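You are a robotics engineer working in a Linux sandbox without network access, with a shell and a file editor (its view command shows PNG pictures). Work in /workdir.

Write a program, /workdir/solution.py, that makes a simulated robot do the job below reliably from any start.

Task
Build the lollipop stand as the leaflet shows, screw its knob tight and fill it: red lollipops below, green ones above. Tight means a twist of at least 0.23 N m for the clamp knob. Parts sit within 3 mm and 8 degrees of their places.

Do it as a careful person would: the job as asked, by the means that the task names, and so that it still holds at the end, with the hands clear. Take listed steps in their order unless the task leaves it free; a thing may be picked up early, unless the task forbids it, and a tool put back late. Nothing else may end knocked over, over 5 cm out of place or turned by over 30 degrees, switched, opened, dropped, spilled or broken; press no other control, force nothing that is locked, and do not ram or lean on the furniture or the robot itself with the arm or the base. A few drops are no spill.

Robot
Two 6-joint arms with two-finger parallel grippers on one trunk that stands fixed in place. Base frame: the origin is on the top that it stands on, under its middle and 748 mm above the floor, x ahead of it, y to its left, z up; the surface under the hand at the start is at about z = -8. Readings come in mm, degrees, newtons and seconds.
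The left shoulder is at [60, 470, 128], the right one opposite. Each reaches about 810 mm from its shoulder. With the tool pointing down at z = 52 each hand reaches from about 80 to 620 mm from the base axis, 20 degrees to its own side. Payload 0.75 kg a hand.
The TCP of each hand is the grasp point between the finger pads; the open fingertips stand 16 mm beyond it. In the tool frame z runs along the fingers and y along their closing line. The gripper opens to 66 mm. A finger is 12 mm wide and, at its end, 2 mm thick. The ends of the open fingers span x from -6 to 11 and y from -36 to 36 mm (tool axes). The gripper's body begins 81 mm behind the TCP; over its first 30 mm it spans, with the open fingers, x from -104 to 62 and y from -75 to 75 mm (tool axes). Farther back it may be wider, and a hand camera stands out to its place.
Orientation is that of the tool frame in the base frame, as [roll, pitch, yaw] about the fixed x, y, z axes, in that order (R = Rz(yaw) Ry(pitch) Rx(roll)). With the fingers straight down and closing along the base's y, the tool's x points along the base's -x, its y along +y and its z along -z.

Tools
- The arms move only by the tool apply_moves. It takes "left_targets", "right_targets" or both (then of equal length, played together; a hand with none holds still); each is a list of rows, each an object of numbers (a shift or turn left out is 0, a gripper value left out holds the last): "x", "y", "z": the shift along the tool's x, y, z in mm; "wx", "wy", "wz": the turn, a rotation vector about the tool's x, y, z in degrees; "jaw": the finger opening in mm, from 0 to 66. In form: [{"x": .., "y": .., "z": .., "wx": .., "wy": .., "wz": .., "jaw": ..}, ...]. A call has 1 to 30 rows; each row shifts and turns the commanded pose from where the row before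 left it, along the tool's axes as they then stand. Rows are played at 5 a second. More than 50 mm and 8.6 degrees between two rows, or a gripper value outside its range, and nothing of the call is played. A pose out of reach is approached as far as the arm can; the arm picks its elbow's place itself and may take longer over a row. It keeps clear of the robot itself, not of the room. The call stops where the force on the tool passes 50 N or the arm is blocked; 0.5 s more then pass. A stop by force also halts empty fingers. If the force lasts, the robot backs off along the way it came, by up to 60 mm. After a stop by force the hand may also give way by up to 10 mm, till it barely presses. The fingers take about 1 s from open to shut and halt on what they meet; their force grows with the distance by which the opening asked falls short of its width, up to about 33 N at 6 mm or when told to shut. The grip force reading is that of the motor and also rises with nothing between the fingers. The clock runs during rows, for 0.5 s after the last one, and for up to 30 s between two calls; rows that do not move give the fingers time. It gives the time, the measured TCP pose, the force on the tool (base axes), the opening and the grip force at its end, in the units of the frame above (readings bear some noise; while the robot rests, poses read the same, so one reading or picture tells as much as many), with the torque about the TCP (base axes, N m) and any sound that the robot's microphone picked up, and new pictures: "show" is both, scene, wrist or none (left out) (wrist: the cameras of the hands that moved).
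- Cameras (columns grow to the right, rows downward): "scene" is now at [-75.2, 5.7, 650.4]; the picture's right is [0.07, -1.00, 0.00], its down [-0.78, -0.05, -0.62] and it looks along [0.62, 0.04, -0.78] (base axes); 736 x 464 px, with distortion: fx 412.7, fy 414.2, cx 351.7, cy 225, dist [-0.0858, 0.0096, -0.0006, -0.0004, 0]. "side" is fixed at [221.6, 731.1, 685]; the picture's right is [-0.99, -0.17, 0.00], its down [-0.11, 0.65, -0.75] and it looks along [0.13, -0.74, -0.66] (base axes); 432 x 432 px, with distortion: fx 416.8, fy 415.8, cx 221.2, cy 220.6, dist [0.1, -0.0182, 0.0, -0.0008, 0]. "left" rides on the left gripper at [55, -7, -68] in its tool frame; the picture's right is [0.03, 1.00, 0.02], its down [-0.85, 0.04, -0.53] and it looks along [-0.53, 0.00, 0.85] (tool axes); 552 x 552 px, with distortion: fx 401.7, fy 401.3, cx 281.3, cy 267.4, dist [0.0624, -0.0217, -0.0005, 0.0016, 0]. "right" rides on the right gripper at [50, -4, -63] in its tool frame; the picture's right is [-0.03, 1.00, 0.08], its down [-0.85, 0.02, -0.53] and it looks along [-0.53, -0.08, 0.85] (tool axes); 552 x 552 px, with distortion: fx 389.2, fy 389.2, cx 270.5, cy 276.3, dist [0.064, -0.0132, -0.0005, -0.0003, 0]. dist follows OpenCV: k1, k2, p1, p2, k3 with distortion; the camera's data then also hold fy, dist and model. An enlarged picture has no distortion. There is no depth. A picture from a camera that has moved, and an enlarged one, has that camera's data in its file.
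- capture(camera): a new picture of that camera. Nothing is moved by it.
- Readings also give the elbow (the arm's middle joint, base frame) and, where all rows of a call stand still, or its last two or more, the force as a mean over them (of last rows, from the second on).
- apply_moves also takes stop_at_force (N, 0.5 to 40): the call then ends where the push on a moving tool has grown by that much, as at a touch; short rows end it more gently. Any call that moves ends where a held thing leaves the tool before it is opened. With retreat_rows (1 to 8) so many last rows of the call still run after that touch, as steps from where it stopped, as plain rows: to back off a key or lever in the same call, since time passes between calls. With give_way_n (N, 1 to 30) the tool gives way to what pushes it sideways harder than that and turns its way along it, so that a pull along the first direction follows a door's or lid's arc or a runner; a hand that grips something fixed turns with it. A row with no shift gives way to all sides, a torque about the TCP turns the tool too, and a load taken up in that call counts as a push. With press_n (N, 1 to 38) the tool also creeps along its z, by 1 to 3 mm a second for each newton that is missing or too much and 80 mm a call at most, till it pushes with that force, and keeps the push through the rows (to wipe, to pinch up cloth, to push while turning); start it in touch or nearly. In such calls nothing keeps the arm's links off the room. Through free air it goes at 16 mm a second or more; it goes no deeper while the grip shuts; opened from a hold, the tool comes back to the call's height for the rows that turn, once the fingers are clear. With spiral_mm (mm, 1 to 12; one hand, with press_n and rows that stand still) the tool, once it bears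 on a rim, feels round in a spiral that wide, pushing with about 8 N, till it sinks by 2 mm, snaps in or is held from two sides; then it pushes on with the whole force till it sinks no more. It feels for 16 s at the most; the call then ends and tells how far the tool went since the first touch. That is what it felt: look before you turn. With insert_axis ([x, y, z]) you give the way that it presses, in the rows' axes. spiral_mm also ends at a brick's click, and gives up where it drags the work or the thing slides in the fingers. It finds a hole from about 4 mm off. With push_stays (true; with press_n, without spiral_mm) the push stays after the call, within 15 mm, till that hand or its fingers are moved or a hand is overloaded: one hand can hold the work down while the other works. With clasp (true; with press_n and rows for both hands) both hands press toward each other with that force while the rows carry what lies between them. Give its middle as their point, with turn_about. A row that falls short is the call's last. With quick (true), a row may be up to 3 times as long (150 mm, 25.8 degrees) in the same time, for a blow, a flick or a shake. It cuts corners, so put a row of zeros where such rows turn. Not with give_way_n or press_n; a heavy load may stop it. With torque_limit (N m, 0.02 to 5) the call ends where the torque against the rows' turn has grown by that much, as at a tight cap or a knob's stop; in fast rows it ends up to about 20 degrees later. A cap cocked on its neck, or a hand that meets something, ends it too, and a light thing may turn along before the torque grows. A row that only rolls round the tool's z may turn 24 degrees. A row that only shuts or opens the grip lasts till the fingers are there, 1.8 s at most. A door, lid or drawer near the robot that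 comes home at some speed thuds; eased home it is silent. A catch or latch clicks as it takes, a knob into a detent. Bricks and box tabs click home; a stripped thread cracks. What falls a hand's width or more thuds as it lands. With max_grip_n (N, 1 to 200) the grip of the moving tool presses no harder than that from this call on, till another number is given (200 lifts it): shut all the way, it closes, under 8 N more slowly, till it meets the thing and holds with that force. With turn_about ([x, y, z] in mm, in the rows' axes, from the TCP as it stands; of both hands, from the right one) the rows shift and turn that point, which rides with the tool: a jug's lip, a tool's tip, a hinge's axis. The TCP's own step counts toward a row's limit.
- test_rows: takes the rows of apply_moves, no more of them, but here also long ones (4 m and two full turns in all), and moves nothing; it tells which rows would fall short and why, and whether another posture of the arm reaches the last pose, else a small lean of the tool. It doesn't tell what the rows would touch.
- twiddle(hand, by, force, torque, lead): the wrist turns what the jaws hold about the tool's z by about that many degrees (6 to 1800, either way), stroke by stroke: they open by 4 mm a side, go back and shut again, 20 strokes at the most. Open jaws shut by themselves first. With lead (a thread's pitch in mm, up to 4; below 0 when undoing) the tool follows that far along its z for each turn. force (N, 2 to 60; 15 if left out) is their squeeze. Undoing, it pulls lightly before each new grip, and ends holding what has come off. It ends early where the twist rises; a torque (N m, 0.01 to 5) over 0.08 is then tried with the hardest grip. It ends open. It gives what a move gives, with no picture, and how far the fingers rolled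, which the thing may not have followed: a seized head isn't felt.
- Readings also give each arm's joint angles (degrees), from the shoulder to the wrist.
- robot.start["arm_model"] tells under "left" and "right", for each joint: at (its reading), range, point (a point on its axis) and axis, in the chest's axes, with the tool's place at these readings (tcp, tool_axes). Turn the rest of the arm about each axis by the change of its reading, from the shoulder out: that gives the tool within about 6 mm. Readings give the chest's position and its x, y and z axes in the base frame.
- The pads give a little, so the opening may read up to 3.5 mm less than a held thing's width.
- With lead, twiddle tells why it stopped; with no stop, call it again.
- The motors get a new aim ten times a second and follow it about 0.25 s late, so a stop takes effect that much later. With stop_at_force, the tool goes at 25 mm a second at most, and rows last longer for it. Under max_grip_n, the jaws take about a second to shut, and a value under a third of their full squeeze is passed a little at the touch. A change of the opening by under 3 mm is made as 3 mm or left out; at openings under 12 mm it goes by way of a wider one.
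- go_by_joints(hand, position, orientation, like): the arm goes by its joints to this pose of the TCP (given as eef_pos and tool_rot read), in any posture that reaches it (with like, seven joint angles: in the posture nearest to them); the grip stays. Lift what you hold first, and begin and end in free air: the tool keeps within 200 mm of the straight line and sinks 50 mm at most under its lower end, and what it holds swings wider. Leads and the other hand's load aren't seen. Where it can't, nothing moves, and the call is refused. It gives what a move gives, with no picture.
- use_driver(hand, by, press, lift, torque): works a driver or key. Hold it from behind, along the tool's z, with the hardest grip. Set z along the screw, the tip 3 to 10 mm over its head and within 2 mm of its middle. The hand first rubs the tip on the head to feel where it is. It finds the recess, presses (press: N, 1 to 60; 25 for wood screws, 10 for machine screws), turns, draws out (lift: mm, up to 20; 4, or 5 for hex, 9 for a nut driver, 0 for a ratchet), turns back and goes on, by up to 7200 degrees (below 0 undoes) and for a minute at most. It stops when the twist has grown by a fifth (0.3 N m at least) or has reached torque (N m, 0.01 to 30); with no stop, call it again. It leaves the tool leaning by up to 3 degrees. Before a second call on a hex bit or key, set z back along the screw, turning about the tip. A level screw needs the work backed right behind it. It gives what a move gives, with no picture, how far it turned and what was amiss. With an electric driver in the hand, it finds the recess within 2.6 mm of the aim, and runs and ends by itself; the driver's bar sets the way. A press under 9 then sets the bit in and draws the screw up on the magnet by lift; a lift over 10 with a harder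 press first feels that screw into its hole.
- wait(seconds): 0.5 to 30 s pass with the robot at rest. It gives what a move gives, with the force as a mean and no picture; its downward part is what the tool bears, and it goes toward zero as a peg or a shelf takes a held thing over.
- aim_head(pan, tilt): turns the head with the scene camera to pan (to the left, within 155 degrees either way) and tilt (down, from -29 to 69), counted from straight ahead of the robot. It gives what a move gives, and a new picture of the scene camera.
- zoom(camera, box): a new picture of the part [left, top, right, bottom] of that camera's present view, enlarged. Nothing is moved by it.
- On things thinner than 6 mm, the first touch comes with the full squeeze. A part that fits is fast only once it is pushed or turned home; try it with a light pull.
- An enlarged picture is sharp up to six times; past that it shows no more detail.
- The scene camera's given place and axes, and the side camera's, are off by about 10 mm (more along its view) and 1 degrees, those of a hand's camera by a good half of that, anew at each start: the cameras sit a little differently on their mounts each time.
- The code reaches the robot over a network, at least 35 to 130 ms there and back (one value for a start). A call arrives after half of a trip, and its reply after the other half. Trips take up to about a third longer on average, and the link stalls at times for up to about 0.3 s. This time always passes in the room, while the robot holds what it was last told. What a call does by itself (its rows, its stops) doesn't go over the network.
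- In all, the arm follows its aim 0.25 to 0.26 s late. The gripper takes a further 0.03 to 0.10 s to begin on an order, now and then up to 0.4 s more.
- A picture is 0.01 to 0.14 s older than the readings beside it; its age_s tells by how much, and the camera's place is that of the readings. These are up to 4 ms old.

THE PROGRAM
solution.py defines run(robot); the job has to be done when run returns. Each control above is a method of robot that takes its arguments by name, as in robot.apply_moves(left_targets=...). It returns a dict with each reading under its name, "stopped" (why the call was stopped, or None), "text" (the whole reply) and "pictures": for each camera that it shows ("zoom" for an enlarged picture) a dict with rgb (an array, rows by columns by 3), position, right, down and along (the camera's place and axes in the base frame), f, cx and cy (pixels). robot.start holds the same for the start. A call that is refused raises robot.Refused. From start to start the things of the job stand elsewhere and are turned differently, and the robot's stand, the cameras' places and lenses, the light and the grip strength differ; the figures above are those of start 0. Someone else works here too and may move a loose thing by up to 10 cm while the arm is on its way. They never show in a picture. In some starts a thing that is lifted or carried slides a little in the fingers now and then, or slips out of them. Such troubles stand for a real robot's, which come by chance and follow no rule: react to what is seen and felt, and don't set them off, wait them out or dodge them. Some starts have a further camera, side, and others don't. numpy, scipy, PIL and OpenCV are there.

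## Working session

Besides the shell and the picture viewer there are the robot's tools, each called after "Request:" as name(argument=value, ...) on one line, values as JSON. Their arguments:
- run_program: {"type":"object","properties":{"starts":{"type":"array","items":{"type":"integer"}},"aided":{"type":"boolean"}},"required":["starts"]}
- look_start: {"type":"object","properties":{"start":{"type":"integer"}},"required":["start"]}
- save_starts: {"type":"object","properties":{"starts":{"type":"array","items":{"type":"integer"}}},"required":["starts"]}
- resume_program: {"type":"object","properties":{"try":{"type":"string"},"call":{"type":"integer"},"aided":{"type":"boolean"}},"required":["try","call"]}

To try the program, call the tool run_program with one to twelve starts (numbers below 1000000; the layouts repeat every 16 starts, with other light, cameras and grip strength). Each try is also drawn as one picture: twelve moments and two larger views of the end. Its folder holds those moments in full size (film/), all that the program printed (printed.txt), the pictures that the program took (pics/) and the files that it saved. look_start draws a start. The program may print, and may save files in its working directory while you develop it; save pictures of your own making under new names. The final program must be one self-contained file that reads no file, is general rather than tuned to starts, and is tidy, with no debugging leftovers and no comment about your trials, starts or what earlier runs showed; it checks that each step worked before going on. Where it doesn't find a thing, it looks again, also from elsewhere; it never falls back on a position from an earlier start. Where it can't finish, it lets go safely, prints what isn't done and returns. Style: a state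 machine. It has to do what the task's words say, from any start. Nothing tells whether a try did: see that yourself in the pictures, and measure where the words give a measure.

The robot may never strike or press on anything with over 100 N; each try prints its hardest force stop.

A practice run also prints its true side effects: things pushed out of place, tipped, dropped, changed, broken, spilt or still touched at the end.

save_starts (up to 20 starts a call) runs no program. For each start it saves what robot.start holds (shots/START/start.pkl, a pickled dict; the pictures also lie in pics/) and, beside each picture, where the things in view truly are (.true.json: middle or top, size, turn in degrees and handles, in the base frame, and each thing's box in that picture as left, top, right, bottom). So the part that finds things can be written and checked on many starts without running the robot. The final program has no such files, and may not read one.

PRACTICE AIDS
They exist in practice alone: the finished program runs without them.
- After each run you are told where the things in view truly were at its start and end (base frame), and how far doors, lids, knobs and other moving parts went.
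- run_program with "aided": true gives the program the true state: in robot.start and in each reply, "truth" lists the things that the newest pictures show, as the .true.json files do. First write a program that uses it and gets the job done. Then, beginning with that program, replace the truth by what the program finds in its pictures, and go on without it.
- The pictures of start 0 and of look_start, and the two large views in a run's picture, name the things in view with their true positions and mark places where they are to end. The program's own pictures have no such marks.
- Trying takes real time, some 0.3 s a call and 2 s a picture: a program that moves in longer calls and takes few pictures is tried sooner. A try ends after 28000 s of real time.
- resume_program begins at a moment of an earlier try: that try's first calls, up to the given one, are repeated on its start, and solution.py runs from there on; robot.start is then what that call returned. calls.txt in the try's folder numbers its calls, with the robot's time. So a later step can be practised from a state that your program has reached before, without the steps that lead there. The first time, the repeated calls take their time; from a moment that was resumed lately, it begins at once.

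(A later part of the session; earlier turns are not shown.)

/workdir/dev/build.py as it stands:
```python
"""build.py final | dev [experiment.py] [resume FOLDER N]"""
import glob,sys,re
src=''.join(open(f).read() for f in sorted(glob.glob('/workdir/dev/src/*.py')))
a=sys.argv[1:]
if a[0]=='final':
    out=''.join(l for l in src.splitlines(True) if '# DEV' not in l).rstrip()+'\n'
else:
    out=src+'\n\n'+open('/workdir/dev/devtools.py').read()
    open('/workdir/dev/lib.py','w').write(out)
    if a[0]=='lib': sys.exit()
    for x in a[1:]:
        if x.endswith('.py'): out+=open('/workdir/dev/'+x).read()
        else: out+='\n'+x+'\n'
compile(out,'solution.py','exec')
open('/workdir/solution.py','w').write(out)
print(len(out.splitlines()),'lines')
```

```bash
cd /workdir/dev; cat src/90_job.py
```

```text
# ------------------------------------------------------------------------ state machine

ORDER = ["foot", *STACK, *["red"] * 4, *["green"] * 4]      # the leaflet's steps
ROUNDS = 16     # rounds of looking and trying that one step may take
SQUEEZE = 12    # N for a lollipop, which a hard grip cracks
STROKE = 300    # degrees by which the knob is turned with one grip
TIGHT = 0.23    # N m that the task asks for; the knob gets twice that


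def lower_end(thing):
    return thing.outward(-STICK * Z) if thing.kind in LOLLIPOPS else thing.place


def off_seat(thing, seat):
    """How far the thing's lower end is from where it belongs."""
    return lower_end(thing) - lower_end(thing.at(seated(seat)))


def is_home(thing, seat):
    miss, rest = off_seat(thing, seat), THREAD if thing.kind == "knob" else 0
    return norm(miss[:2]) < 4 and miss[2] < rest + 4 and angle(thing.axis, Z) < 9 * DEG


def aligned(pose, seat, kind):
    """The thing's pose brought to the seat by the least turn."""
    goal = seated(seat)
    spin = turn_of(inv(goal) @ swung(pose, goal[:3, 2]))[2]
    if kind in SOCKETS:
        spin = round(spin / (90 * DEG)) * 90 * DEG
    return goal @ turn(Z * spin)


class Job:
    """Each state is a method that does its step, checks it and returns the next state."""

    def __init__(self, robot):
        self.robot, self.rig = robot, Rig(robot)
        self.survey = Survey(self.rig)
        self.calibrated = self.tight = False
        self.rounds = Counter()                 # for each step
        self.visits = Counter()                 # for each thing
        self.thing, self.seats = None, []       # what is being handled, and where it belongs
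        self.take = self.leave = None           # the moves planned for it
        self.tries = 0                          # to mount it as it is held
        self.strokes = []                       # the twist read after each free stroke of the knob

    def run(self):
        state = self.calibrate
        state = getattr(self, getattr(self, "resume", "calibrate"))  # DEV
        while state:
            self.resume = state.__name__; trace("STATE", self.resume); snapshot(self); checkpoint(self)  # DEV
            try:
                state = state()
            except (Setback, self.robot.Refused) as trouble:
                print(f"Setback in {state.__name__}: {trouble}")
                trace("SETBACK", trouble)  # DEV
                state = self.recover if self.may_go_on() else self.give_up

    def missing(self):
        built = Counter(part.kind for part in self.survey.stand)
        return list((Counter(ORDER) - built).elements())

    def may_go_on(self):
        step = len(self.missing()), self.tight
        self.rounds[step] += 1
        return self.rounds[step] <= ROUNDS

    # The states.

    def calibrate(self):
        """Raises the arms, and finds out where they and the cameras truly are."""
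        rig = self.rig
        for arm in rig.arms:
            arm.anchor()
            raised = np.r_[arm.joints[0], PARKED[1:5], arm.joints[5]]
            arm.follow([arm.joints, raised], FAST)
            arm.follow([raised, PARKED], FAST)
        rig.things = [Body("headroom", np.eye(4))]
        calibration = Calibration(rig)
        calibration.find_marks()
        for arm in rig.arms:
            calibration.tour(arm)
        calibration.solve()
        rig.things = []
        self.survey.find_leaflet(calibration.album)
        self.calibrated = True
        return self.look

    def look(self):
        """Brings the model of the table up to date."""
        self.rig.park()
        self.survey.update()
        return self.choose if self.may_go_on() else self.give_up

    def choose(self):
        """Picks the thing for the next step, or one that must first get out of its way."""
        survey = self.survey
        if self.leave and self.arm.load:
            return self.replan
        if survey.built("knob") and not self.tight:
            return self.screw
        if not self.missing():
            return self.finish
        kind = self.missing()[0]
        if not survey.loose(kind):
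            return self.search
        self.thing = min(survey.loose(kind),
                         key=lambda thing: self.visits[thing] + len(survey.burdens(thing)))
        self.seats = free_seats(kind, survey.stand) if survey.stand else []
        in_the_way = survey.burdens(self.thing) if survey.stand else []
        if kind == "large tier":
            in_the_way += survey.beneath(self.thing)
        if in_the_way := [thing for thing in in_the_way if self.visits[thing] < 2]:
            self.thing, self.seats = in_the_way[0], []
        return self.inspect

    def search(self):
        """Looks from elsewhere for a thing that the head does not see."""
        kind = self.missing()[0]
        if not self.survey.search(kind):
            raise Setback(f"no {kind} is to be found")
        return self.choose

    def inspect(self):
        """Takes a close look at the chosen thing, and plans its moves."""
        thing = self.thing
        self.visits[thing] += 1
        if not self.survey.inspect(thing):
            return self.look
        if thing.kind == "foot":
            self.survey.stand.append(thing)
            return self.choose
        plan = Planner(self.rig, thing, self.seats).plan()
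        if plan is None:
            raise Setback(f"no hand can take the {thing.kind} where it lies")
        self.take, self.leave = plan
        return self.pick

    def pick(self):
        """Takes the thing if it is still there, and lifts it."""
        rig, thing, take = self.rig, self.thing, self.take
        arm, hold, width = take.grasp
        rig.travel(rig.other(arm), PARKED)
        arm.grip(take.opening)
        rig.travel(arm, arm.reach(take.tool @ shift(-BACK * Z)))
        picture = rig.picture(arm)
        found, share = fit(thing.at(take.site.pose), [picture], self.survey.around(thing),
                           (1.5, 1.5, 0), 0)
        trace("pre-grasp", found.place - thing.place, share)  # DEV
        show("pregrasp", [picture], [found])  # DEV
        if share < 0.3:
            self.survey.forget(thing)
            raise Setback(f"the {thing.kind} is no longer where it was")
        arm.arrive(found.pose @ inv(hold), -take.tool[:3, 2], 1.0)
        arm.grip(0, max_grip_n=SQUEEZE if thing.kind in LOLLIPOPS else 200)
        trace("grip", arm.opening, width, arm.reply[arm.side + "_finger_force"])  # DEV
        if not arm.holds(width):
            arm.grip(take.opening)
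            raise Setback(f"the fingers did not close on the {thing.kind}")
        miss = (inv(arm.tool) @ found.pose @ inv(hold))[:3, 3]
        arm.load, arm.hold, self.tries = thing, shift(miss * (1, 0, 1)) @ hold, 0
        self.survey.forget(thing)
        gripped = arm.tool
        for step in take.site.way:
            arm.slide(shift(step) @ gripped)
        return self.aim if self.leave.site.seat else self.lay

    def replan(self):
        """Finds a new way to mount what is held or, failing that, to lay it down."""
        self.rig.travel(self.rig.other(self.arm), PARKED)
        planner = Planner(self.rig, self.thing, self.seats)
        grasp = self.leave.grasp._replace(hold=self.arm.hold)
        self.tries += 1
        leave = (self.tries < 4 and planner.mount(grasp)) or planner.lay(grasp)
        if leave is None:
            raise Setback(f"there is no place to lay the {self.thing.kind} down")
        self.leave = leave
        return self.aim if leave.site.seat else self.lay

    def lay(self):
        """Lays the load on the table."""
        leave, arm = self.leave, self.arm
        tool = leave.site.pose @ inv(arm.hold)
        self.rig.travel(arm, arm.reach(shift(leave.site.way[-1]) @ leave.tool))
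        arm.settle(shift(10 * Z) @ tool)
        arm.slide(tool, GENTLE)
        self.let_go()
        return self.look

    def aim(self):
        """Holds the load over its seat, and measures from two sides how it sits in the fingers."""
        rig, arm, leave = self.rig, self.arm, self.leave
        rig.travel(arm, arm.reach(shift(leave.site.way[-1]) @ leave.tool))
        arm.hold = inv(arm.tool) @ self.measured(arm.carried()[0]).pose
        as_planned = norm(turn_of(self.seated_tool() @ inv(leave.tool))) < 7 * DEG
        return self.insert if as_planned else self.replan

    def insert(self):
        """Lowers the load to its seat, and checks that it is there before it is let go."""
        arm, seat = self.arm, self.leave.site.seat
        for _ in range(3):
            arm.arrive(shift((seat.depth + 5) * Z) @ self.seated_tool(), Z, 0.7)
            held = arm.carried()[0]
            pictures = self.survey.on_stand(self.glance(), held)
            found, share = fit(held, pictures, self.survey.around(), 0.7, 0.5)
            trace("glance", found.place - held.place, turn_of(found.pose @ inv(held.pose)) / DEG, share, "off", off_seat(found, seat))  # DEV
            if share < 0.35:
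                return self.again("has slid in the fingers")
            arm.hold = inv(arm.tool) @ found.pose
            if norm(off_seat(found, seat)[:2]) < 0.8:
                break
        tool = self.seated_tool()
        rest = THREAD * self.thing.scale if self.thing.kind == "knob" else 0
        for height in np.linspace(seat.depth, rest - 2, math.ceil(seat.depth / 10) + 1)[1:]:
            goal = shift(height * Z) @ tool
            arm.slide(goal, GENTLE)
            trace("down", height, arm.tool[:3, 3] - goal[:3, 3], turn_of(arm.tool @ inv(tool)) / DEG, arm.reply[arm.side + "_force"], arm.opening)  # DEV
            if not self.work_in(goal, 3.5 + max(rest - height, 0)):
                break
        found = self.measured(arm.carried()[0])
        arm.hold = inv(arm.tool) @ found.pose
        trace("seated", off_seat(found, seat), found.axis)  # DEV
        return self.release if is_home(found, seat) else self.again("did not go home")

    def release(self):
        """Lets go of the load at its seat."""
        self.let_go()
        return self.verify

    def verify(self):
        """Checks that the thing stays in its seat with the hand off it."""
        thing, seat = self.thing, self.leave.site.seat
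        thing.pose = self.measured(thing).pose
        trace("mounted", thing.kind, off_seat(thing, seat), thing.axis)  # DEV
        if not is_home(thing, seat):
            site = Site(thing.pose, [(seat.depth + HOVER - off_seat(thing, seat)[2]) * Z])
            _, plan, _ = Planner(self.rig, thing, self.seats).options(site)
            if plan is None or not self.may_go_on():
                raise Setback(f"the {thing.kind} does not sit in its place")
            self.take, self.leave = plan
            return self.pick
        if thing.kind in STACK:
            thing.pose = aligned(thing.pose, seat, thing.kind)
        self.survey.stand.append(thing)
        return self.look

    def screw(self):
        """Turns the knob by one stroke, pressing on it so that the stand does not turn along."""
        rig, arm, knob = self.rig, self.arm, self.survey.built("knob")[0]

        def tool():
            joints = arm.solve(knob.pose @ shift(24 * Z) @ turn(Y * math.pi))
            if joints is None:
                raise Setback("the knob is out of reach")
            return arm.tool_at(np.r_[joints[:5], -STROKE / 2 * DEG])

        arm.grip(self.leave.opening)
        rig.travel(arm, arm.solve(shift(35 * Z) @ tool()))
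        picture = rig.picture(arm)
        if not self.survey.fit_stand([picture], [self.survey.stand[0].pose], 2):
            raise Setback("the stand is no longer where it was")
        show("screw", [picture], self.survey.stand)  # DEV
        arm.arrive(tool(), Z, 1.0)
        arm.grip(0, max_grip_n=200)
        if not arm.holds(self.leave.grasp.width):
            raise Setback("the fingers did not close on the knob")
        for _ in range(2):
            if not arm.press(10, [0] * 5 + [STROKE / 50] * 25, torque_limit=0.1):
                trace("seat", arm.reply["stopped"], arm.joints[5] / DEG, arm.twist, self.strokes)  # DEV
                return self.tighten
        self.strokes.append(arm.twist)
        trace("stroke", arm.twist, arm.tool[:3, 3] - tool()[:3, 3], arm.reply[arm.side + "_force"])  # DEV
        self.leave_knob()
        if len(self.strokes) > 12:
            raise Setback("the knob turns without getting tight")
        return self.screw

    def tighten(self):
        """Turns the knob on in small steps, till the twist stays well over what is asked."""
        arm, twists = self.arm, []
        friction = np.median(self.strokes) if self.strokes else 0.08
        arm.press(20, [0] * 6, push_stays=True)
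        while len(twists) < 20 and (len(twists) < 2 or min(twists[-2:]) < 1.7 * TIGHT):
            arm.press(20, [1, 1, 0, 0], push_stays=True)
            twists.append(arm.twist - friction)
            trace("twist", twists[-1], arm.joints[5] / DEG, arm.tool[:3, 3], arm.opening, arm.reply[arm.side + "_force"])  # DEV
        self.leave_knob()
        if max(twists[-8:]) < 1.25 * TIGHT:
            raise Setback("the knob is not tight yet")
        print(f"The knob is tight with a twist of {max(twists[-8:]):.2f} N m.")
        self.tight = True
        return self.look

    def recover(self):
        """After a setback: finds out whether the load is still held, and frees the hands."""
        if not self.calibrated:
            return self.calibrate
        if self.leave and self.arm.load and not self.arm.holds(self.leave.grasp.width):
            print(f"The {self.thing.kind} has slipped out of the fingers.")
            seat, lost = self.leave.site.seat, self.arm.carried()[0]
            if seat and norm(off_seat(lost, seat)[:2]) < 5:
                self.arm.hold = inv(self.arm.tool) @ aligned(lost.pose, seat, lost.kind)
                return self.release
            self.arm.load = None
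        self.free_hands()
        return self.look

    def finish(self):
        """The job is done, and the arms are parked."""
        print("The stand is built, tight and filled.")

    def give_up(self):
        """Lays down what is held, draws the hands back and tells what is not done."""
        try:
            self.free_hands()
            if self.leave and self.arm.load:
                self.seats = []
                self.replan()
                self.lay()
            self.rig.park()
        except (Setback, self.robot.Refused) as trouble:
            print(f"Could not clear the hands: {trouble}")
        print("Not done:", ", ".join(self.missing() + ["tightening the knob"] * (not self.tight)))

    # What the states share.

    @property
    def arm(self):
        return self.leave.grasp.arm

    def seated_tool(self):
        """The tool's pose that brings the load to its seat, as it is held now."""
        hold = self.arm.hold
        return aligned(self.leave.tool @ hold, self.leave.site.seat, self.thing.kind) @ inv(hold)

    def scene(self):
        """The middle and the radius of a ball round the stand and a load over it."""
        foot = self.survey.stand[0]
        return foot.outward(105 * Z), 125 * foot.scale

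    def glance(self):
        """Pictures of the stand by the head and by the free hand, from where that is."""
        return [self.rig.close_up(*self.scene(), arm) for arm in (None, self.rig.other(self.arm))]

    def measured(self, thing):
        """The thing at its seat or over it, fitted from two sides against the stand."""
        survey, arm, leave, seat = self.survey, self.arm, self.leave, self.leave.site.seat
        mouth = lower_end(thing.at(seated(seat))) + (seat.depth + 2) * Z
        points = np.vstack([np.linspace(mouth, mouth + 36 * Z, 14),
                            mouth + 12 * np.array([X, Y, -X, -Y]), landmarks(seat.bearer, 6)])
        ghosts = arm.bodies(arm.reach(leave.tool))[2:]
        ghosts += arm.bodies(arm.reach(leave.tool @ shift(-BACK * Z)))[2:]
        pictures = survey.views(self.rig.other(arm), thing, points, self.glance(), self.scene(),
                                (12, 45), ghosts)
        pictures = survey.on_stand(pictures, thing)
        found, share = survey.refit(thing, pictures)
        trace("measured", found.place - thing.place, turn_of(found.pose @ inv(thing.pose)) / DEG if thing.kind not in LOLLIPOPS else found.axis, len(pictures), share)  # DEV
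        show("measured", pictures, [found, *survey.stand])  # DEV
        if share < 0.33:
            survey.forget(thing)
            raise Setback(f"the {thing.kind} is not to be seen at its seat")
        return found

    def work_in(self, goal, lag):
        """Where the load has stuck on its way down, stirs it lightly.  Tells whether it went."""
        arm = self.arm
        for radius in (1.5, 2.5):
            if arm.tool[2, 3] - goal[2, 3] < lag:
                break
            twist = 3 * radius * DEG if self.thing.kind in SOCKETS else 0
            load = goal @ arm.hold
            poses = [nudged(load, np.r_[radius * math.cos(phase), radius * math.sin(phase), 0,
                                        0, 0, twist * math.sin(phase)]) @ inv(arm.hold)
                     for phase in np.arange(0, 361, 45) * DEG]
            path = [arm.reach(pose, -3 * DEG) for pose in (goal, *poses, goal)]
            arm.follow([joints for joints in path if joints is not None], GENTLE)
            trace("stirred", radius, arm.tool[:3, 3] - goal[:3, 3])  # DEV
        return arm.tool[2, 3] - goal[2, 3] < lag

    def again(self, why):
        """Lifts the load off its seat for another try."""
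        print(f"The {self.thing.kind} {why}.")
        seat = self.leave.site.seat
        rise = seat.depth + HOVER - off_seat(self.arm.carried()[0], seat)[2]
        self.arm.slide(shift(rise * Z) @ self.arm.tool)
        return self.replan

    def let_go(self):
        arm = self.arm
        arm.load.pose = arm.carried()[0].pose
        self.rig.things.append(arm.load)
        arm.load = None
        arm.grip(self.leave.opening)
        self.rig.withdraw(arm)

    def leave_knob(self):
        """Eases the push first, as the hand would else drop when the fingers open."""
        self.arm.press(1, [0] * 12)
        trace("eased", self.arm.tool[:3, 3], self.arm.reply[self.arm.side + "_force"], self.arm.twist)  # DEV
        self.arm.grip(self.leave.opening)
        trace("opened", self.arm.tool[:3, 3], self.arm.reply[self.arm.side + "_force"])  # DEV
        self.rig.withdraw(self.arm)

    def free_hands(self):
        for arm in self.rig.arms:
            if not arm.load and arm.reply[arm.side + "_finger_force"] > 3:
                arm.grip(arm.opening + 10)
            self.rig.withdraw(arm)


def run(robot):
    robot = Recorder(robot)  # DEV
    Job(robot).run()
```

View /workdir/start0/pics/000_scene.png

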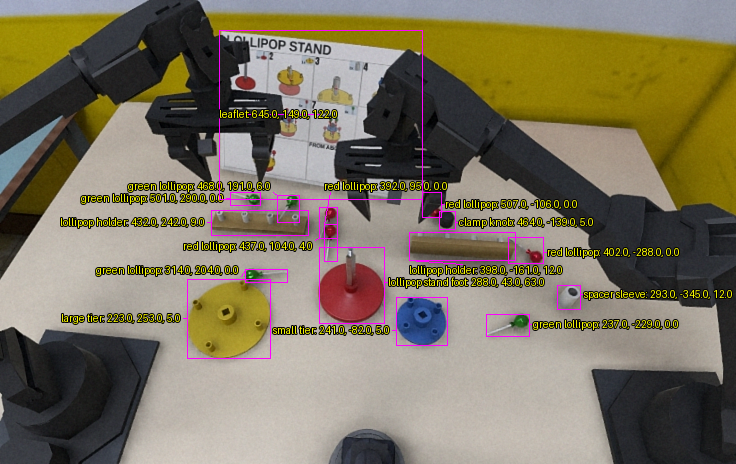

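```bash
cd /workdir/dev; cat devtools.py; cat res.sh; cat e3.py; cat ed.py; ls ../runs | tail -30
```

```text
# ---- development aids (never part of the final program)
import os, pickle, time, sys, traceback
np.set_printoptions(precision=2, suppress=True, linewidth=220)
cv2.setNumThreads(1)
_REC = None
def trace(*a):
    s = ' '.join(('%.2f' % x) if isinstance(x, (float, np.floating)) else str(x) for x in a).replace('np.float64', '').replace('np.int64', '')
    if _REC is None or _REC.robot is None: print('[%s]' % (_REC.n if _REC else ''), s)
    else:
        with open('trace.txt', 'a') as f: f.write('[%d t%.0f c%.0f] %s\n' % (_REC.n, _REC.t, time.process_time(), s))
def _pack(r):
    r = dict(r); r['pictures'] = {k: dict(p, rgb=cv2.imencode('.png', np.ascontiguousarray(p['rgb']), [cv2.IMWRITE_PNG_COMPRESSION, 1])[1]) for k, p in (r.get('pictures') or {}).items()}
    return r
def _unpack(r):
    r = dict(r); r['pictures'] = {k: dict(p, rgb=cv2.imdecode(p['rgb'], 1)) for k, p in r['pictures'].items()}
    return r
def load_call(folder, n):
    name, k, r = pickle.load(open('%s/rec/%04d.pkl' % (folder, n), 'rb'))
    return name, k, (_unpack(r) if isinstance(r, dict) else r)
class EndOfRecord(BaseException): pass
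class Recorder:
    """Records every call of the real robot, or replays a record (robot=None)."""
    def __init__(s, robot, folder='.', n=0):
        global _REC
        _REC = s; s.robot, s.folder, s.n, s.t = robot, folder, n, 0
        if robot is None:
            s.Refused = type('Refused', (Exception,), {}); s.start = load_call(folder, n)[2]
        else:
            os.makedirs('rec', exist_ok=True); s.Refused = robot.Refused; s.start = robot.start; s._save('start', {}, robot.start)
        s.last = s.start
    def _save(s, name, k, r):
        pickle.dump((name, k, _pack(r) if isinstance(r, dict) else r), open('rec/%04d.pkl' % s.n, 'wb'))
    def __reduce__(s): return (int, ())
    def __getattr__(s, name):
        def call(**k):
            s.n += 1
            if s.robot is None:
                if not os.path.exists('%s/rec/%04d.pkl' % (s.folder, s.n)): raise EndOfRecord()
                nm, k0, r = load_call(s.folder, s.n)
                if nm != name: raise EndOfRecord('diverged at %d: %s for %s' % (s.n, name, nm))
                if isinstance(r, str): raise s.Refused(r)
            else:
                try: r = getattr(s.robot, name)(**k)
                except s.Refused as e:
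                    s._save(name, k, str(e)); trace('REFUSED', name, e); raise
                s._save(name, k, r)
            s.t = r.get('t', s.t); s.last = r
            return r
        return call
class _P(pickle.Pickler):
    def persistent_id(s, o):
        if isinstance(o, Recorder): return ('robot',)
        if isinstance(o, type) and globals().get(o.__name__) is o: return ('class', o.__name__)
        if isinstance(o, list):
            for k, v in SHAPES.items():
                if v is o: return ('shape', k)
        if o is RANDOM: return ('random',)
class _U(pickle.Unpickler):
    def persistent_load(s, p):
        return _REC if p[0] == 'robot' else RANDOM if p[0] == 'random' else SHAPES[p[1]] if p[0] == 'shape' else globals()[p[1]]
def snapshot(obj):
    if _REC is not None and _REC.robot is not None:
        _P(open('rec/state%04d.pkl' % _REC.n, 'wb')).dump((obj, RANDOM.bit_generator.state))
def restore(folder, n):
    obj, RANDOM.bit_generator.state = _U(open('%s/rec/state%04d.pkl' % (folder, n), 'rb')).load()
    return obj


NAMES={'large tier':'large tier','small tier':'small tier','spacer sleeve':'sleeve','clamp knob':'knob','lollipop stand foot':'foot','red lollipop':'red','green lollipop':'green','lollipop holder':'holder','leaflet':'leaflet'}
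def truth_bodies(T, s=None):
    out=[]
    s = s or [t['size'][0] for t in T if t['name']=='large tier'][0]/150
    for t in T:
        k=NAMES[t['name']]; c=np.array([*t['centre'][:2],t['foot_top_z'][0]]); P=shift(c)@turn(Z*t['yaw']*DEG)
        if k=='leaflet':
            w=t['size'][0]/420; P=P@turn(Z*90*DEG)
            if P[0,0]<0: P=P@turn(Z*np.pi)
            out.append(Body(k,P@shift(-X*96.5*w),w))
        elif k in('red','green'): out.append(Body(k,shift(t['centre'])@shift(Z*4),s))
        else: out.append(Body(k,P,s))
    return out


def overlay(p, bodies, crop=None, size=None, dots=True):
    im=np.ascontiguousarray(p.rgb[...,::-1]); k=1; o=np.zeros(2)
    if crop is not None:
        c,r=crop; u=p.pixels(np.asarray(c,float)); w=r*p.focal[0]/max(put(inv(p.pose),np.asarray(c,float))[2],1); k=size/2/w; o=u-w
        im=cv2.warpAffine(im,np.array([[k,0,-k*o[0]],[0,k,-k*o[1]]]),(size,size),flags=cv2.INTER_CUBIC)
    else: im=im.copy()
    C=Crowd(bodies)
    for b in bodies if dots else []:
        for s in b.solids:
            if not s.colour: continue
            P=b.outward(s.outline(b.inward(p.eye))[0]); P=P[~C.hides(p.eye,P)]
            for u in (p.pixels(P)-o)*k:
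                if abs(u).max()<3000: cv2.circle(im,tuple(np.round(u*8).astype(int)),7,(255,255,0) if s.colour!='blue' else (0,255,255),-1,cv2.LINE_AA,3)
    return im


VERBOSE=False
def show(name, pictures, bodies, ball=None):
    if _REC is None or not pictures: return
    c, r = ball or extent(joined(bodies)); r += 12
    ims = [overlay(p, bodies, (c, r), 520) for p in pictures]
    d = 'dbg' if _REC.robot is not None else '/workdir/dev/dbg'
    os.makedirs(d, exist_ok=True)
    im = np.hstack(ims); cv2.putText(im, '%d %s' % (_REC.n, name), (5, 18), 0, 0.6, (255, 0, 255), 2)
    cv2.imwrite('%s/%04d_%s.jpg' % (d, _REC.n, name), im, [cv2.IMWRITE_JPEG_QUALITY, 92])
def checkpoint(job): pass
def resume(robot, folder, n):
    Recorder(robot, n=n); job = restore('/workdir/runs/' + folder, n)
    for a in job.rig.arms:
        if not hasattr(a, 'nominal'): a.nominal = shift([60, 470 if a.side == 'left' else -470, 127.9])
        if 'left_eef_pos' in robot.start: a.note(robot.start)
    return job
#!/bin/bash
# res.sh FOLDER N [code]
cd /workdir/dev; python3 build.py dev "def run(robot):
    job = resume(robot, '$1', $2)
    $3
    job.run()"

def run(robot):
    job = resume(robot, '018_start11', 395)
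    rig, arm = job.rig, job.arm
    for a in rig.arms:
        a.command = None
    knob = job.survey.built("knob")[0]
    def truth():
        T = job.robot.capture(camera='scene')['truth']; T = T['things'] if isinstance(T, dict) else T
        T2 = job.robot.capture(camera=arm.side)['truth']; T2 = T2['things'] if isinstance(T2, dict) else T2
        D = {t['name']: t for t in T + T2}
        return ' '.join('%s %s y%s' % (n[-4:], D[n]['centre'], D[n]['yaw']) for n in ('clamp knob', 'lollipop stand foot') if n in D)
    def tool():
        joints = arm.solve(knob.pose @ shift(24 * Z) @ turn(Y * math.pi))
        return arm.tool_at(np.r_[joints[:5], -150 * DEG])
    def log(tag):
        trace(tag, 'twist', arm.twist, 'roll', arm.joints[5] / DEG, arm.tool[:3, 3], 'tilt', arm.tool[:2, 2] / DEG, arm.reply[arm.side + '_force'], arm.reply[arm.side + '_ft_torque'])
    def take():
        arm.grip(job.leave.opening)
        rig.travel(arm, arm.solve(shift(35 * Z) @ tool()))
        job.survey.fit_stand([rig.picture(arm)], [job.survey.stand[0].pose], 4)
        arm.arrive(tool(), Z, 1.0)
        arm.grip(0, max_grip_n=200)
        log('gripped')
        return arm.joints
    def bear(q, force, roll, rows=1):
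        F = arm.frames(q); T = arm.tool_at(q)[:3, 3]
        lever = np.array([f[1, ax] * (T - f[:3, 3])[0] - f[0, ax] * (T - f[:3, 3])[1] for f, ax in zip(F, (2, 1, 1, 2, 1, 2))])
        goal = arm.tool_at(arm.aim(np.r_[q[:5], roll * DEG], 0) + 0.4 * DEG * force * lever / 1000)
        step = np.r_[goal[:3, 3] - arm.command[:3, 3], turn_of(goal @ inv(arm.command))]
        n = max(rows, math.ceil(norm(step[3:]) / (8.4 * DEG)))
        arm.play(rows_through([nudged(arm.command, step * k / n) for k in range(n + 1)]))
        arm.command = goal
    def off(q, roll):
        bear(q, 0, roll - 2, 8); log('eased'); arm.grip(job.leave.opening); log('open'); rig.withdraw(arm); trace(truth())
    q = take(); roll = -150
    for force in (0, 10, 20, 28):
        bear(q, force, roll, 6); log('F%d' % force)
        for step in (2, 2, 2, 2, 15, 15, 15, 15):
            roll += step; bear(q, force, roll); log('  F%d' % force)
    off(q, roll)
    q = take()
    for force in (10, 20):
        arm.press(force, [0] * 6, push_stays=True)
        for k in range(10):
            arm.press(force, [1, 1, 0, 0], push_stays=True); log('  P%d' % force)
    job.leave_knob(); trace(truth())
    for stroke in range(7):
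        q = take(); roll = -150; bear(q, 20, roll, 8); tw = []
        while roll < 150 and arm.twist < 0.7 and len(tw) < 50:
            near = arm.twist > 0.17
            roll += 2 if near else 12; bear(q, 20, roll); tw.append(arm.twist)
            if near: log('  near')
        trace('stroke', np.array(tw)); log('end')
        done = roll < 150
        off(q, roll)
        if done: break
    q = take(); roll = -150; bear(q, 28, roll, 8)
    for k in range(8):
        roll -= 2; bear(q, 28, roll); log('  back')
    off(q, roll + 3)
import glob
def sub(a,b,n=1):
    hits=[f for f in sorted(glob.glob('/workdir/dev/src/*.py')) if a in open(f).read()]
    c=sum(open(f).read().count(a) for f in hits)
    assert c==n or (n is None and c),'%d hits for: %s'%(c,a[:90])
    for f in hits: s=open(f).read(); open(f,'w').write(s.replace(a,b))
def between(a,z,b):
    """replaces from a up to (not including) z"""
    hits=[f for f in sorted(glob.glob('/workdir/dev/src/*.py')) if a in open(f).read()]
    assert len(hits)==1 and open(hits[0]).read().count(a)==1,'hits %s for: %s'%(hits,a[:90])
    s=open(hits[0]).read(); i=s.index(a); j=s.index(z,i+len(a)) if z else len(s); open(hits[0],'w').write(s[:i]+b+s[j:])
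010_start0
011_start1
011_start11
011_start12
011_start2
011_start3
011_start4
011_start5
011_start7
011_start8
011_start9
012_start4
013_start4
014_start4
015_start4
016_start4
017_start4
018_start0
018_start1
018_start11
018_start2
018_start3
018_start5
018_start6
018_start7
018_start8
018_start9
019_start0
019_start1
022_start11
```

```bash
cd /workdir/dev; grep -v "  F\|  P" ../runs/022_start11/trace.txt | cut -c1-210 | head -90
```

```text
[400 t698 c1] stand [0.51 0.85 0.  ] -0.17 0.53
[402 t702 c1]   arrive [ 0.06 -0.34 -1.09] [-0.12  0.04 -0.28]
[403 t703 c1] gripped twist 0.00 roll -149.73 [313.02 -22.11 143.68] tilt [ 0.1  -0.16] [0.4, 1.2, 5.9] [0.05, 0.1, 0.0]
[404 t705 c1] F0 twist 0.01 roll -149.93 [313.02 -22.11 143.68] tilt [ 0.1  -0.15] [0.7, 0.9, -1.1] [0.03, 0.09, 0.01]
[413 t715 c1] F10 twist -0.01 roll -82.16 [312.9  -23.1  143.39] tilt [ 0.18 -0.11] [4.7, 8.4, 20.3] [-0.31, 0.24, -0.02]
[422 t724 c1] F20 twist -0.01 roll -14.07 [311.88 -23.21 137.57] tilt [-0.2  -0.82] [-0.6, -3.5, 27.3] [-0.04, 0.22, -0.02]
[431 t733 c1] F28 twist 0.11 roll 53.19 [312.09 -22.42 136.95] tilt [ 0.08 -0.85] [-2.2, -4.2, 38.4] [0.22, -0.18, 0.12]
[440 t743 c1] eased twist 0.03 roll 120.14 [311.66 -22.84 125.66] tilt [-1.04 -1.81] [3.2, 6.1, -5.4] [0.35, -0.02, 0.03]
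[441 t744 c1] open twist -0.02 roll 120.16 [313.48 -23.44 134.84] tilt [-0.21 -1.24] [0.4, -0.3, -5.9] [0.24, -0.15, -0.01]
[444 t746 c1] knob [322.0, -26.0, 141.0] y-1.0 foot [322.0, -26.0, 65.0] y-102.0
[448 t758 c2] stand [ 7.13 -7.51  0.  ] 2.94 0.24
[450 t763 c2]   arrive [ 1.94 -1.27 -5.6 ] [-0.52  0.15 -0.28]
[452 t767 c2]   arrive [ 1.45 -1.65 -1.58] [-0.39  0.33 -0.17]
[454 t770 c2]   arrive [ 1.76 -1.25  2.82] [ 0.3  -0.31 -0.38]
[456 t773 c2]   arrive [ 2.06 -0.96 -0.09] [ 0.07 -0.1  -0.18]
[457 t774 c2] gripped twist -0.01 roll -150.04 [320.   -26.47 145.99] tilt [0.27 0.16] [10.6, 12.5, 4.9] [-0.24, 0.13, -0.02]
[480 t810 c2] eased [320.41 -26.48 139.32] [-3.2, -12.8, 2.0] -0.01
[481 t812 c2] opened [320.29 -27.57 139.13] [-5.7, -9.8, -4.2]
[484 t814 c2] knob [321.0, -25.0, 141.0] y-39.0 foot [321.0, -25.0, 65.0] y-102.0
[488 t819 c2] stand [ 6.75 -7.02  0.  ] 2.79 0.25
[490 t824 c2]   arrive [ 0.24 -1.04 -3.28] [ 0.02 -0.01 -0.2 ]
[492 t827 c2]   arrive [ 1.06 -0.45  1.1 ] [-0.34  0.03 -0.36]
[494 t830 c2]   arrive [ 0.66 -0.25 -0.09] [-0.16  0.12  0.03]
[495 t832 c2] gripped twist -0.02 roll -150.23 [319.39 -26.67 145.38] tilt [ 0.37 -0.01] [10.1, 13.0, 4.0] [-0.3, 0.26, -0.03]
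[502 t840 c2]   near twist 0.46 roll -91.22 [318.95 -28.57 137.68] tilt [-0.16 -0.67] [-3.0, -9.1, 25.6] [0.18, 0.09, 0.46]
[503 t841 c2]   near twist 0.45 roll -89.01 [318.85 -28.47 137.58] tilt [-0.21 -0.71] [-3.2, -7.5, 24.5] [0.04, 0.13, 0.45]
[504 t842 c2]   near twist 0.49 roll -87.47 [318.75 -28.37 137.57] tilt [-0.11 -0.7 ] [-2.7, -7.2, 24.3] [0.03, 0.16, 0.49]
[505 t843 c2]   near twist 0.55 roll -85.17 [318.75 -28.37 137.58] tilt [-0.11 -0.67] [-4.5, -8.0, 24.9] [-0.02, 0.18, 0.55]
[506 t844 c2]   near twist 0.27 roll -82.29 [318.85 -28.27 137.58] tilt [-0.18 -0.72] [-5.7, -14.3, 24.4] [0.41, -0.12, 0.28]
[507 t844 c2]   near twist 0.17 roll -79.50 [318.85 -28.27 137.48] tilt [-0.19 -0.69] [-6.7, -13.4, 23.8] [0.43, -0.08, 0.18]
[508 t845 c2]   near twist 0.18 roll -77.70 [318.85 -28.27 137.48] tilt [-0.16 -0.65] [-5.9, -13.5, 24.7] [0.37, -0.08, 0.19]
[509 t846 c2]   near twist 0.22 roll -75.77 [318.85 -28.17 137.47] tilt [-0.14 -0.75] [-2.7, -6.8, 25.6] [0.0, 0.18, 0.22]
[510 t847 c2]   near twist 0.30 roll -74.38 [318.95 -28.17 137.47] tilt [-0.11 -0.71] [-2.3, -7.2, 26.7] [0.02, 0.21, 0.29]
[511 t848 c2]   near twist 0.28 roll -72.18 [318.95 -28.17 137.47] tilt [-0.09 -0.69] [-2.3, -7.7, 25.5] [-0.1, 0.25, 0.27]
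[512 t849 c2]   near twist 0.29 roll -69.99 [318.95 -28.17 137.47] tilt [-0.14 -0.73] [-2.3, -7.9, 24.3] [-0.11, 0.3, 0.28]
[513 t849 c2]   near twist 0.30 roll -67.99 [319.05 -28.08 137.47] tilt [-0.11 -0.7 ] [-2.6, -7.1, 26.2] [-0.11, 0.28, 0.29]
[514 t850 c2]   near twist 0.37 roll -66.58 [319.05 -28.08 137.47] tilt [-0.07 -0.67] [-2.0, -6.6, 26.8] [-0.17, 0.34, 0.36]
[515 t851 c2]   near twist 0.46 roll -64.99 [319.05 -28.08 137.47] tilt [-0.11 -0.7 ] [-3.3, -8.1, 25.0] [-0.09, 0.28, 0.45]
[516 t852 c2]   near twist 0.63 roll -63.99 [319.15 -28.08 137.47] tilt [-0.05 -0.67] [-3.2, -8.9, 24.7] [-0.1, 0.3, 0.62]
[517 t853 c2]   near twist 0.76 roll -62.59 [319.15 -28.08 137.47] tilt [-0.08 -0.69] [-2.3, -9.8, 25.0] [-0.03, 0.21, 0.75]
[517 t853 c2] stroke [0.08 0.13 0.1  0.08 0.4  0.46 0.45 0.49 0.55 0.27 0.17 0.18 0.22 0.3  0.28 0.29 0.3  0.37 0.46 0.63 0.76]
[517 t853 c2] end twist 0.76 roll -62.59 [319.15 -28.08 137.47] tilt [-0.08 -0.69] [-2.3, -9.8, 25.0] [-0.03, 0.21, 0.75]
[518 t855 c2] eased twist 0.30 roll -62.43 [319.26 -27.88 137.38] tilt [-0.14 -0.61] [3.1, 1.2, -0.5] [-0.03, -0.02, 0.3]
[519 t856 c2] open twist 0.02 roll -60.41 [318.38 -26.57 138.49] tilt [-0.11 -0.38] [-1.6, -3.3, -4.7] [0.04, -0.17, 0.02]
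[522 t858 c2] knob [322.0, -25.0, 141.0] y-135.0 foot [322.0, -25.0, 65.0] y-102.0
[525 t864 c3] stand [ 7.15 -6.6   0.  ] 1.59 0.25
[527 t868 c3]   arrive [-0.15 -0.54 -1.78] [-0.02  0.08  0.02]
[529 t872 c3]   arrive [ 0.77 -0.15  1.51] [-0.06 -0.06 -0.07]
[531 t875 c3]   arrive [ 0.16 -0.04  1.61] [-0.07 -0.05 -0.17]
[532 t876 c3] gripped twist 0.02 roll -149.99 [319.59 -27.07 146.37] tilt [ 0.24 -0.2 ] [8.9, 12.9, 5.6] [-0.2, 0.19, 0.01]
[534 t879 c3]   back twist -0.09 roll -151.28 [319.13 -29.67 137.47] tilt [-0.28 -1.04] [-3.9, -8.1, 39.1] [0.35, -0.03, -0.08]
[535 t880 c3]   back twist -0.13 roll -153.30 [319.23 -29.67 137.47] tilt [-0.3  -1.06] [-3.5, -7.7, 40.5] [0.51, -0.06, -0.12]
[536 t881 c3]   back twist -0.15 roll -155.32 [319.23 -29.77 137.47] tilt [-0.3  -0.94] [-4.0, -8.4, 40.5] [0.49, -0.04, -0.14]
[537 t882 c3]   back twist -0.15 roll -157.13 [319.23 -29.77 137.47] tilt [-0.33 -0.97] [-3.4, -6.1, 40.2] [0.29, 0.01, -0.15]
[538 t883 c3]   back twist -0.32 roll -158.52 [319.23 -29.77 137.47] tilt [-0.28 -0.95] [-3.6, -5.2, 40.2] [0.16, 0.1, -0.32]
[539 t884 c3]   back twist -0.27 roll -159.83 [319.23 -29.77 137.47] tilt [-0.32 -0.99] [-2.8, -5.6, 39.9] [0.16, 0.12, -0.27]
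[540 t884 c3]   back twist -0.39 roll -161.81 [319.33 -29.57 137.47] tilt [-0.26 -0.96] [-2.5, -5.2, 38.8] [0.15, 0.29, -0.4]
[541 t885 c3]   back twist -0.41 roll -163.51 [319.53 -29.48 137.37] tilt [-0.21 -0.93] [-1.7, -5.3, 39.7] [0.18, 0.25, -0.41]
[542 t888 c3] eased twist -0.02 roll -164.91 [318.64 -28.67 137.67] tilt [-0.24 -0.84] [0.6, 1.6, -0.7] [-0.2, 0.13, -0.03]
[543 t890 c3] open twist 0.00 roll -164.95 [319.65 -28.18 137.77] tilt [-0.09 -0.7 ] [-2.7, -4.7, -1.7] [0.21, -0.19, 0.01]
[546 t892 c3] knob [321.0, -23.0, 141.0] y-120.0 foot [321.0, -23.0, 65.0] y-100.0
```

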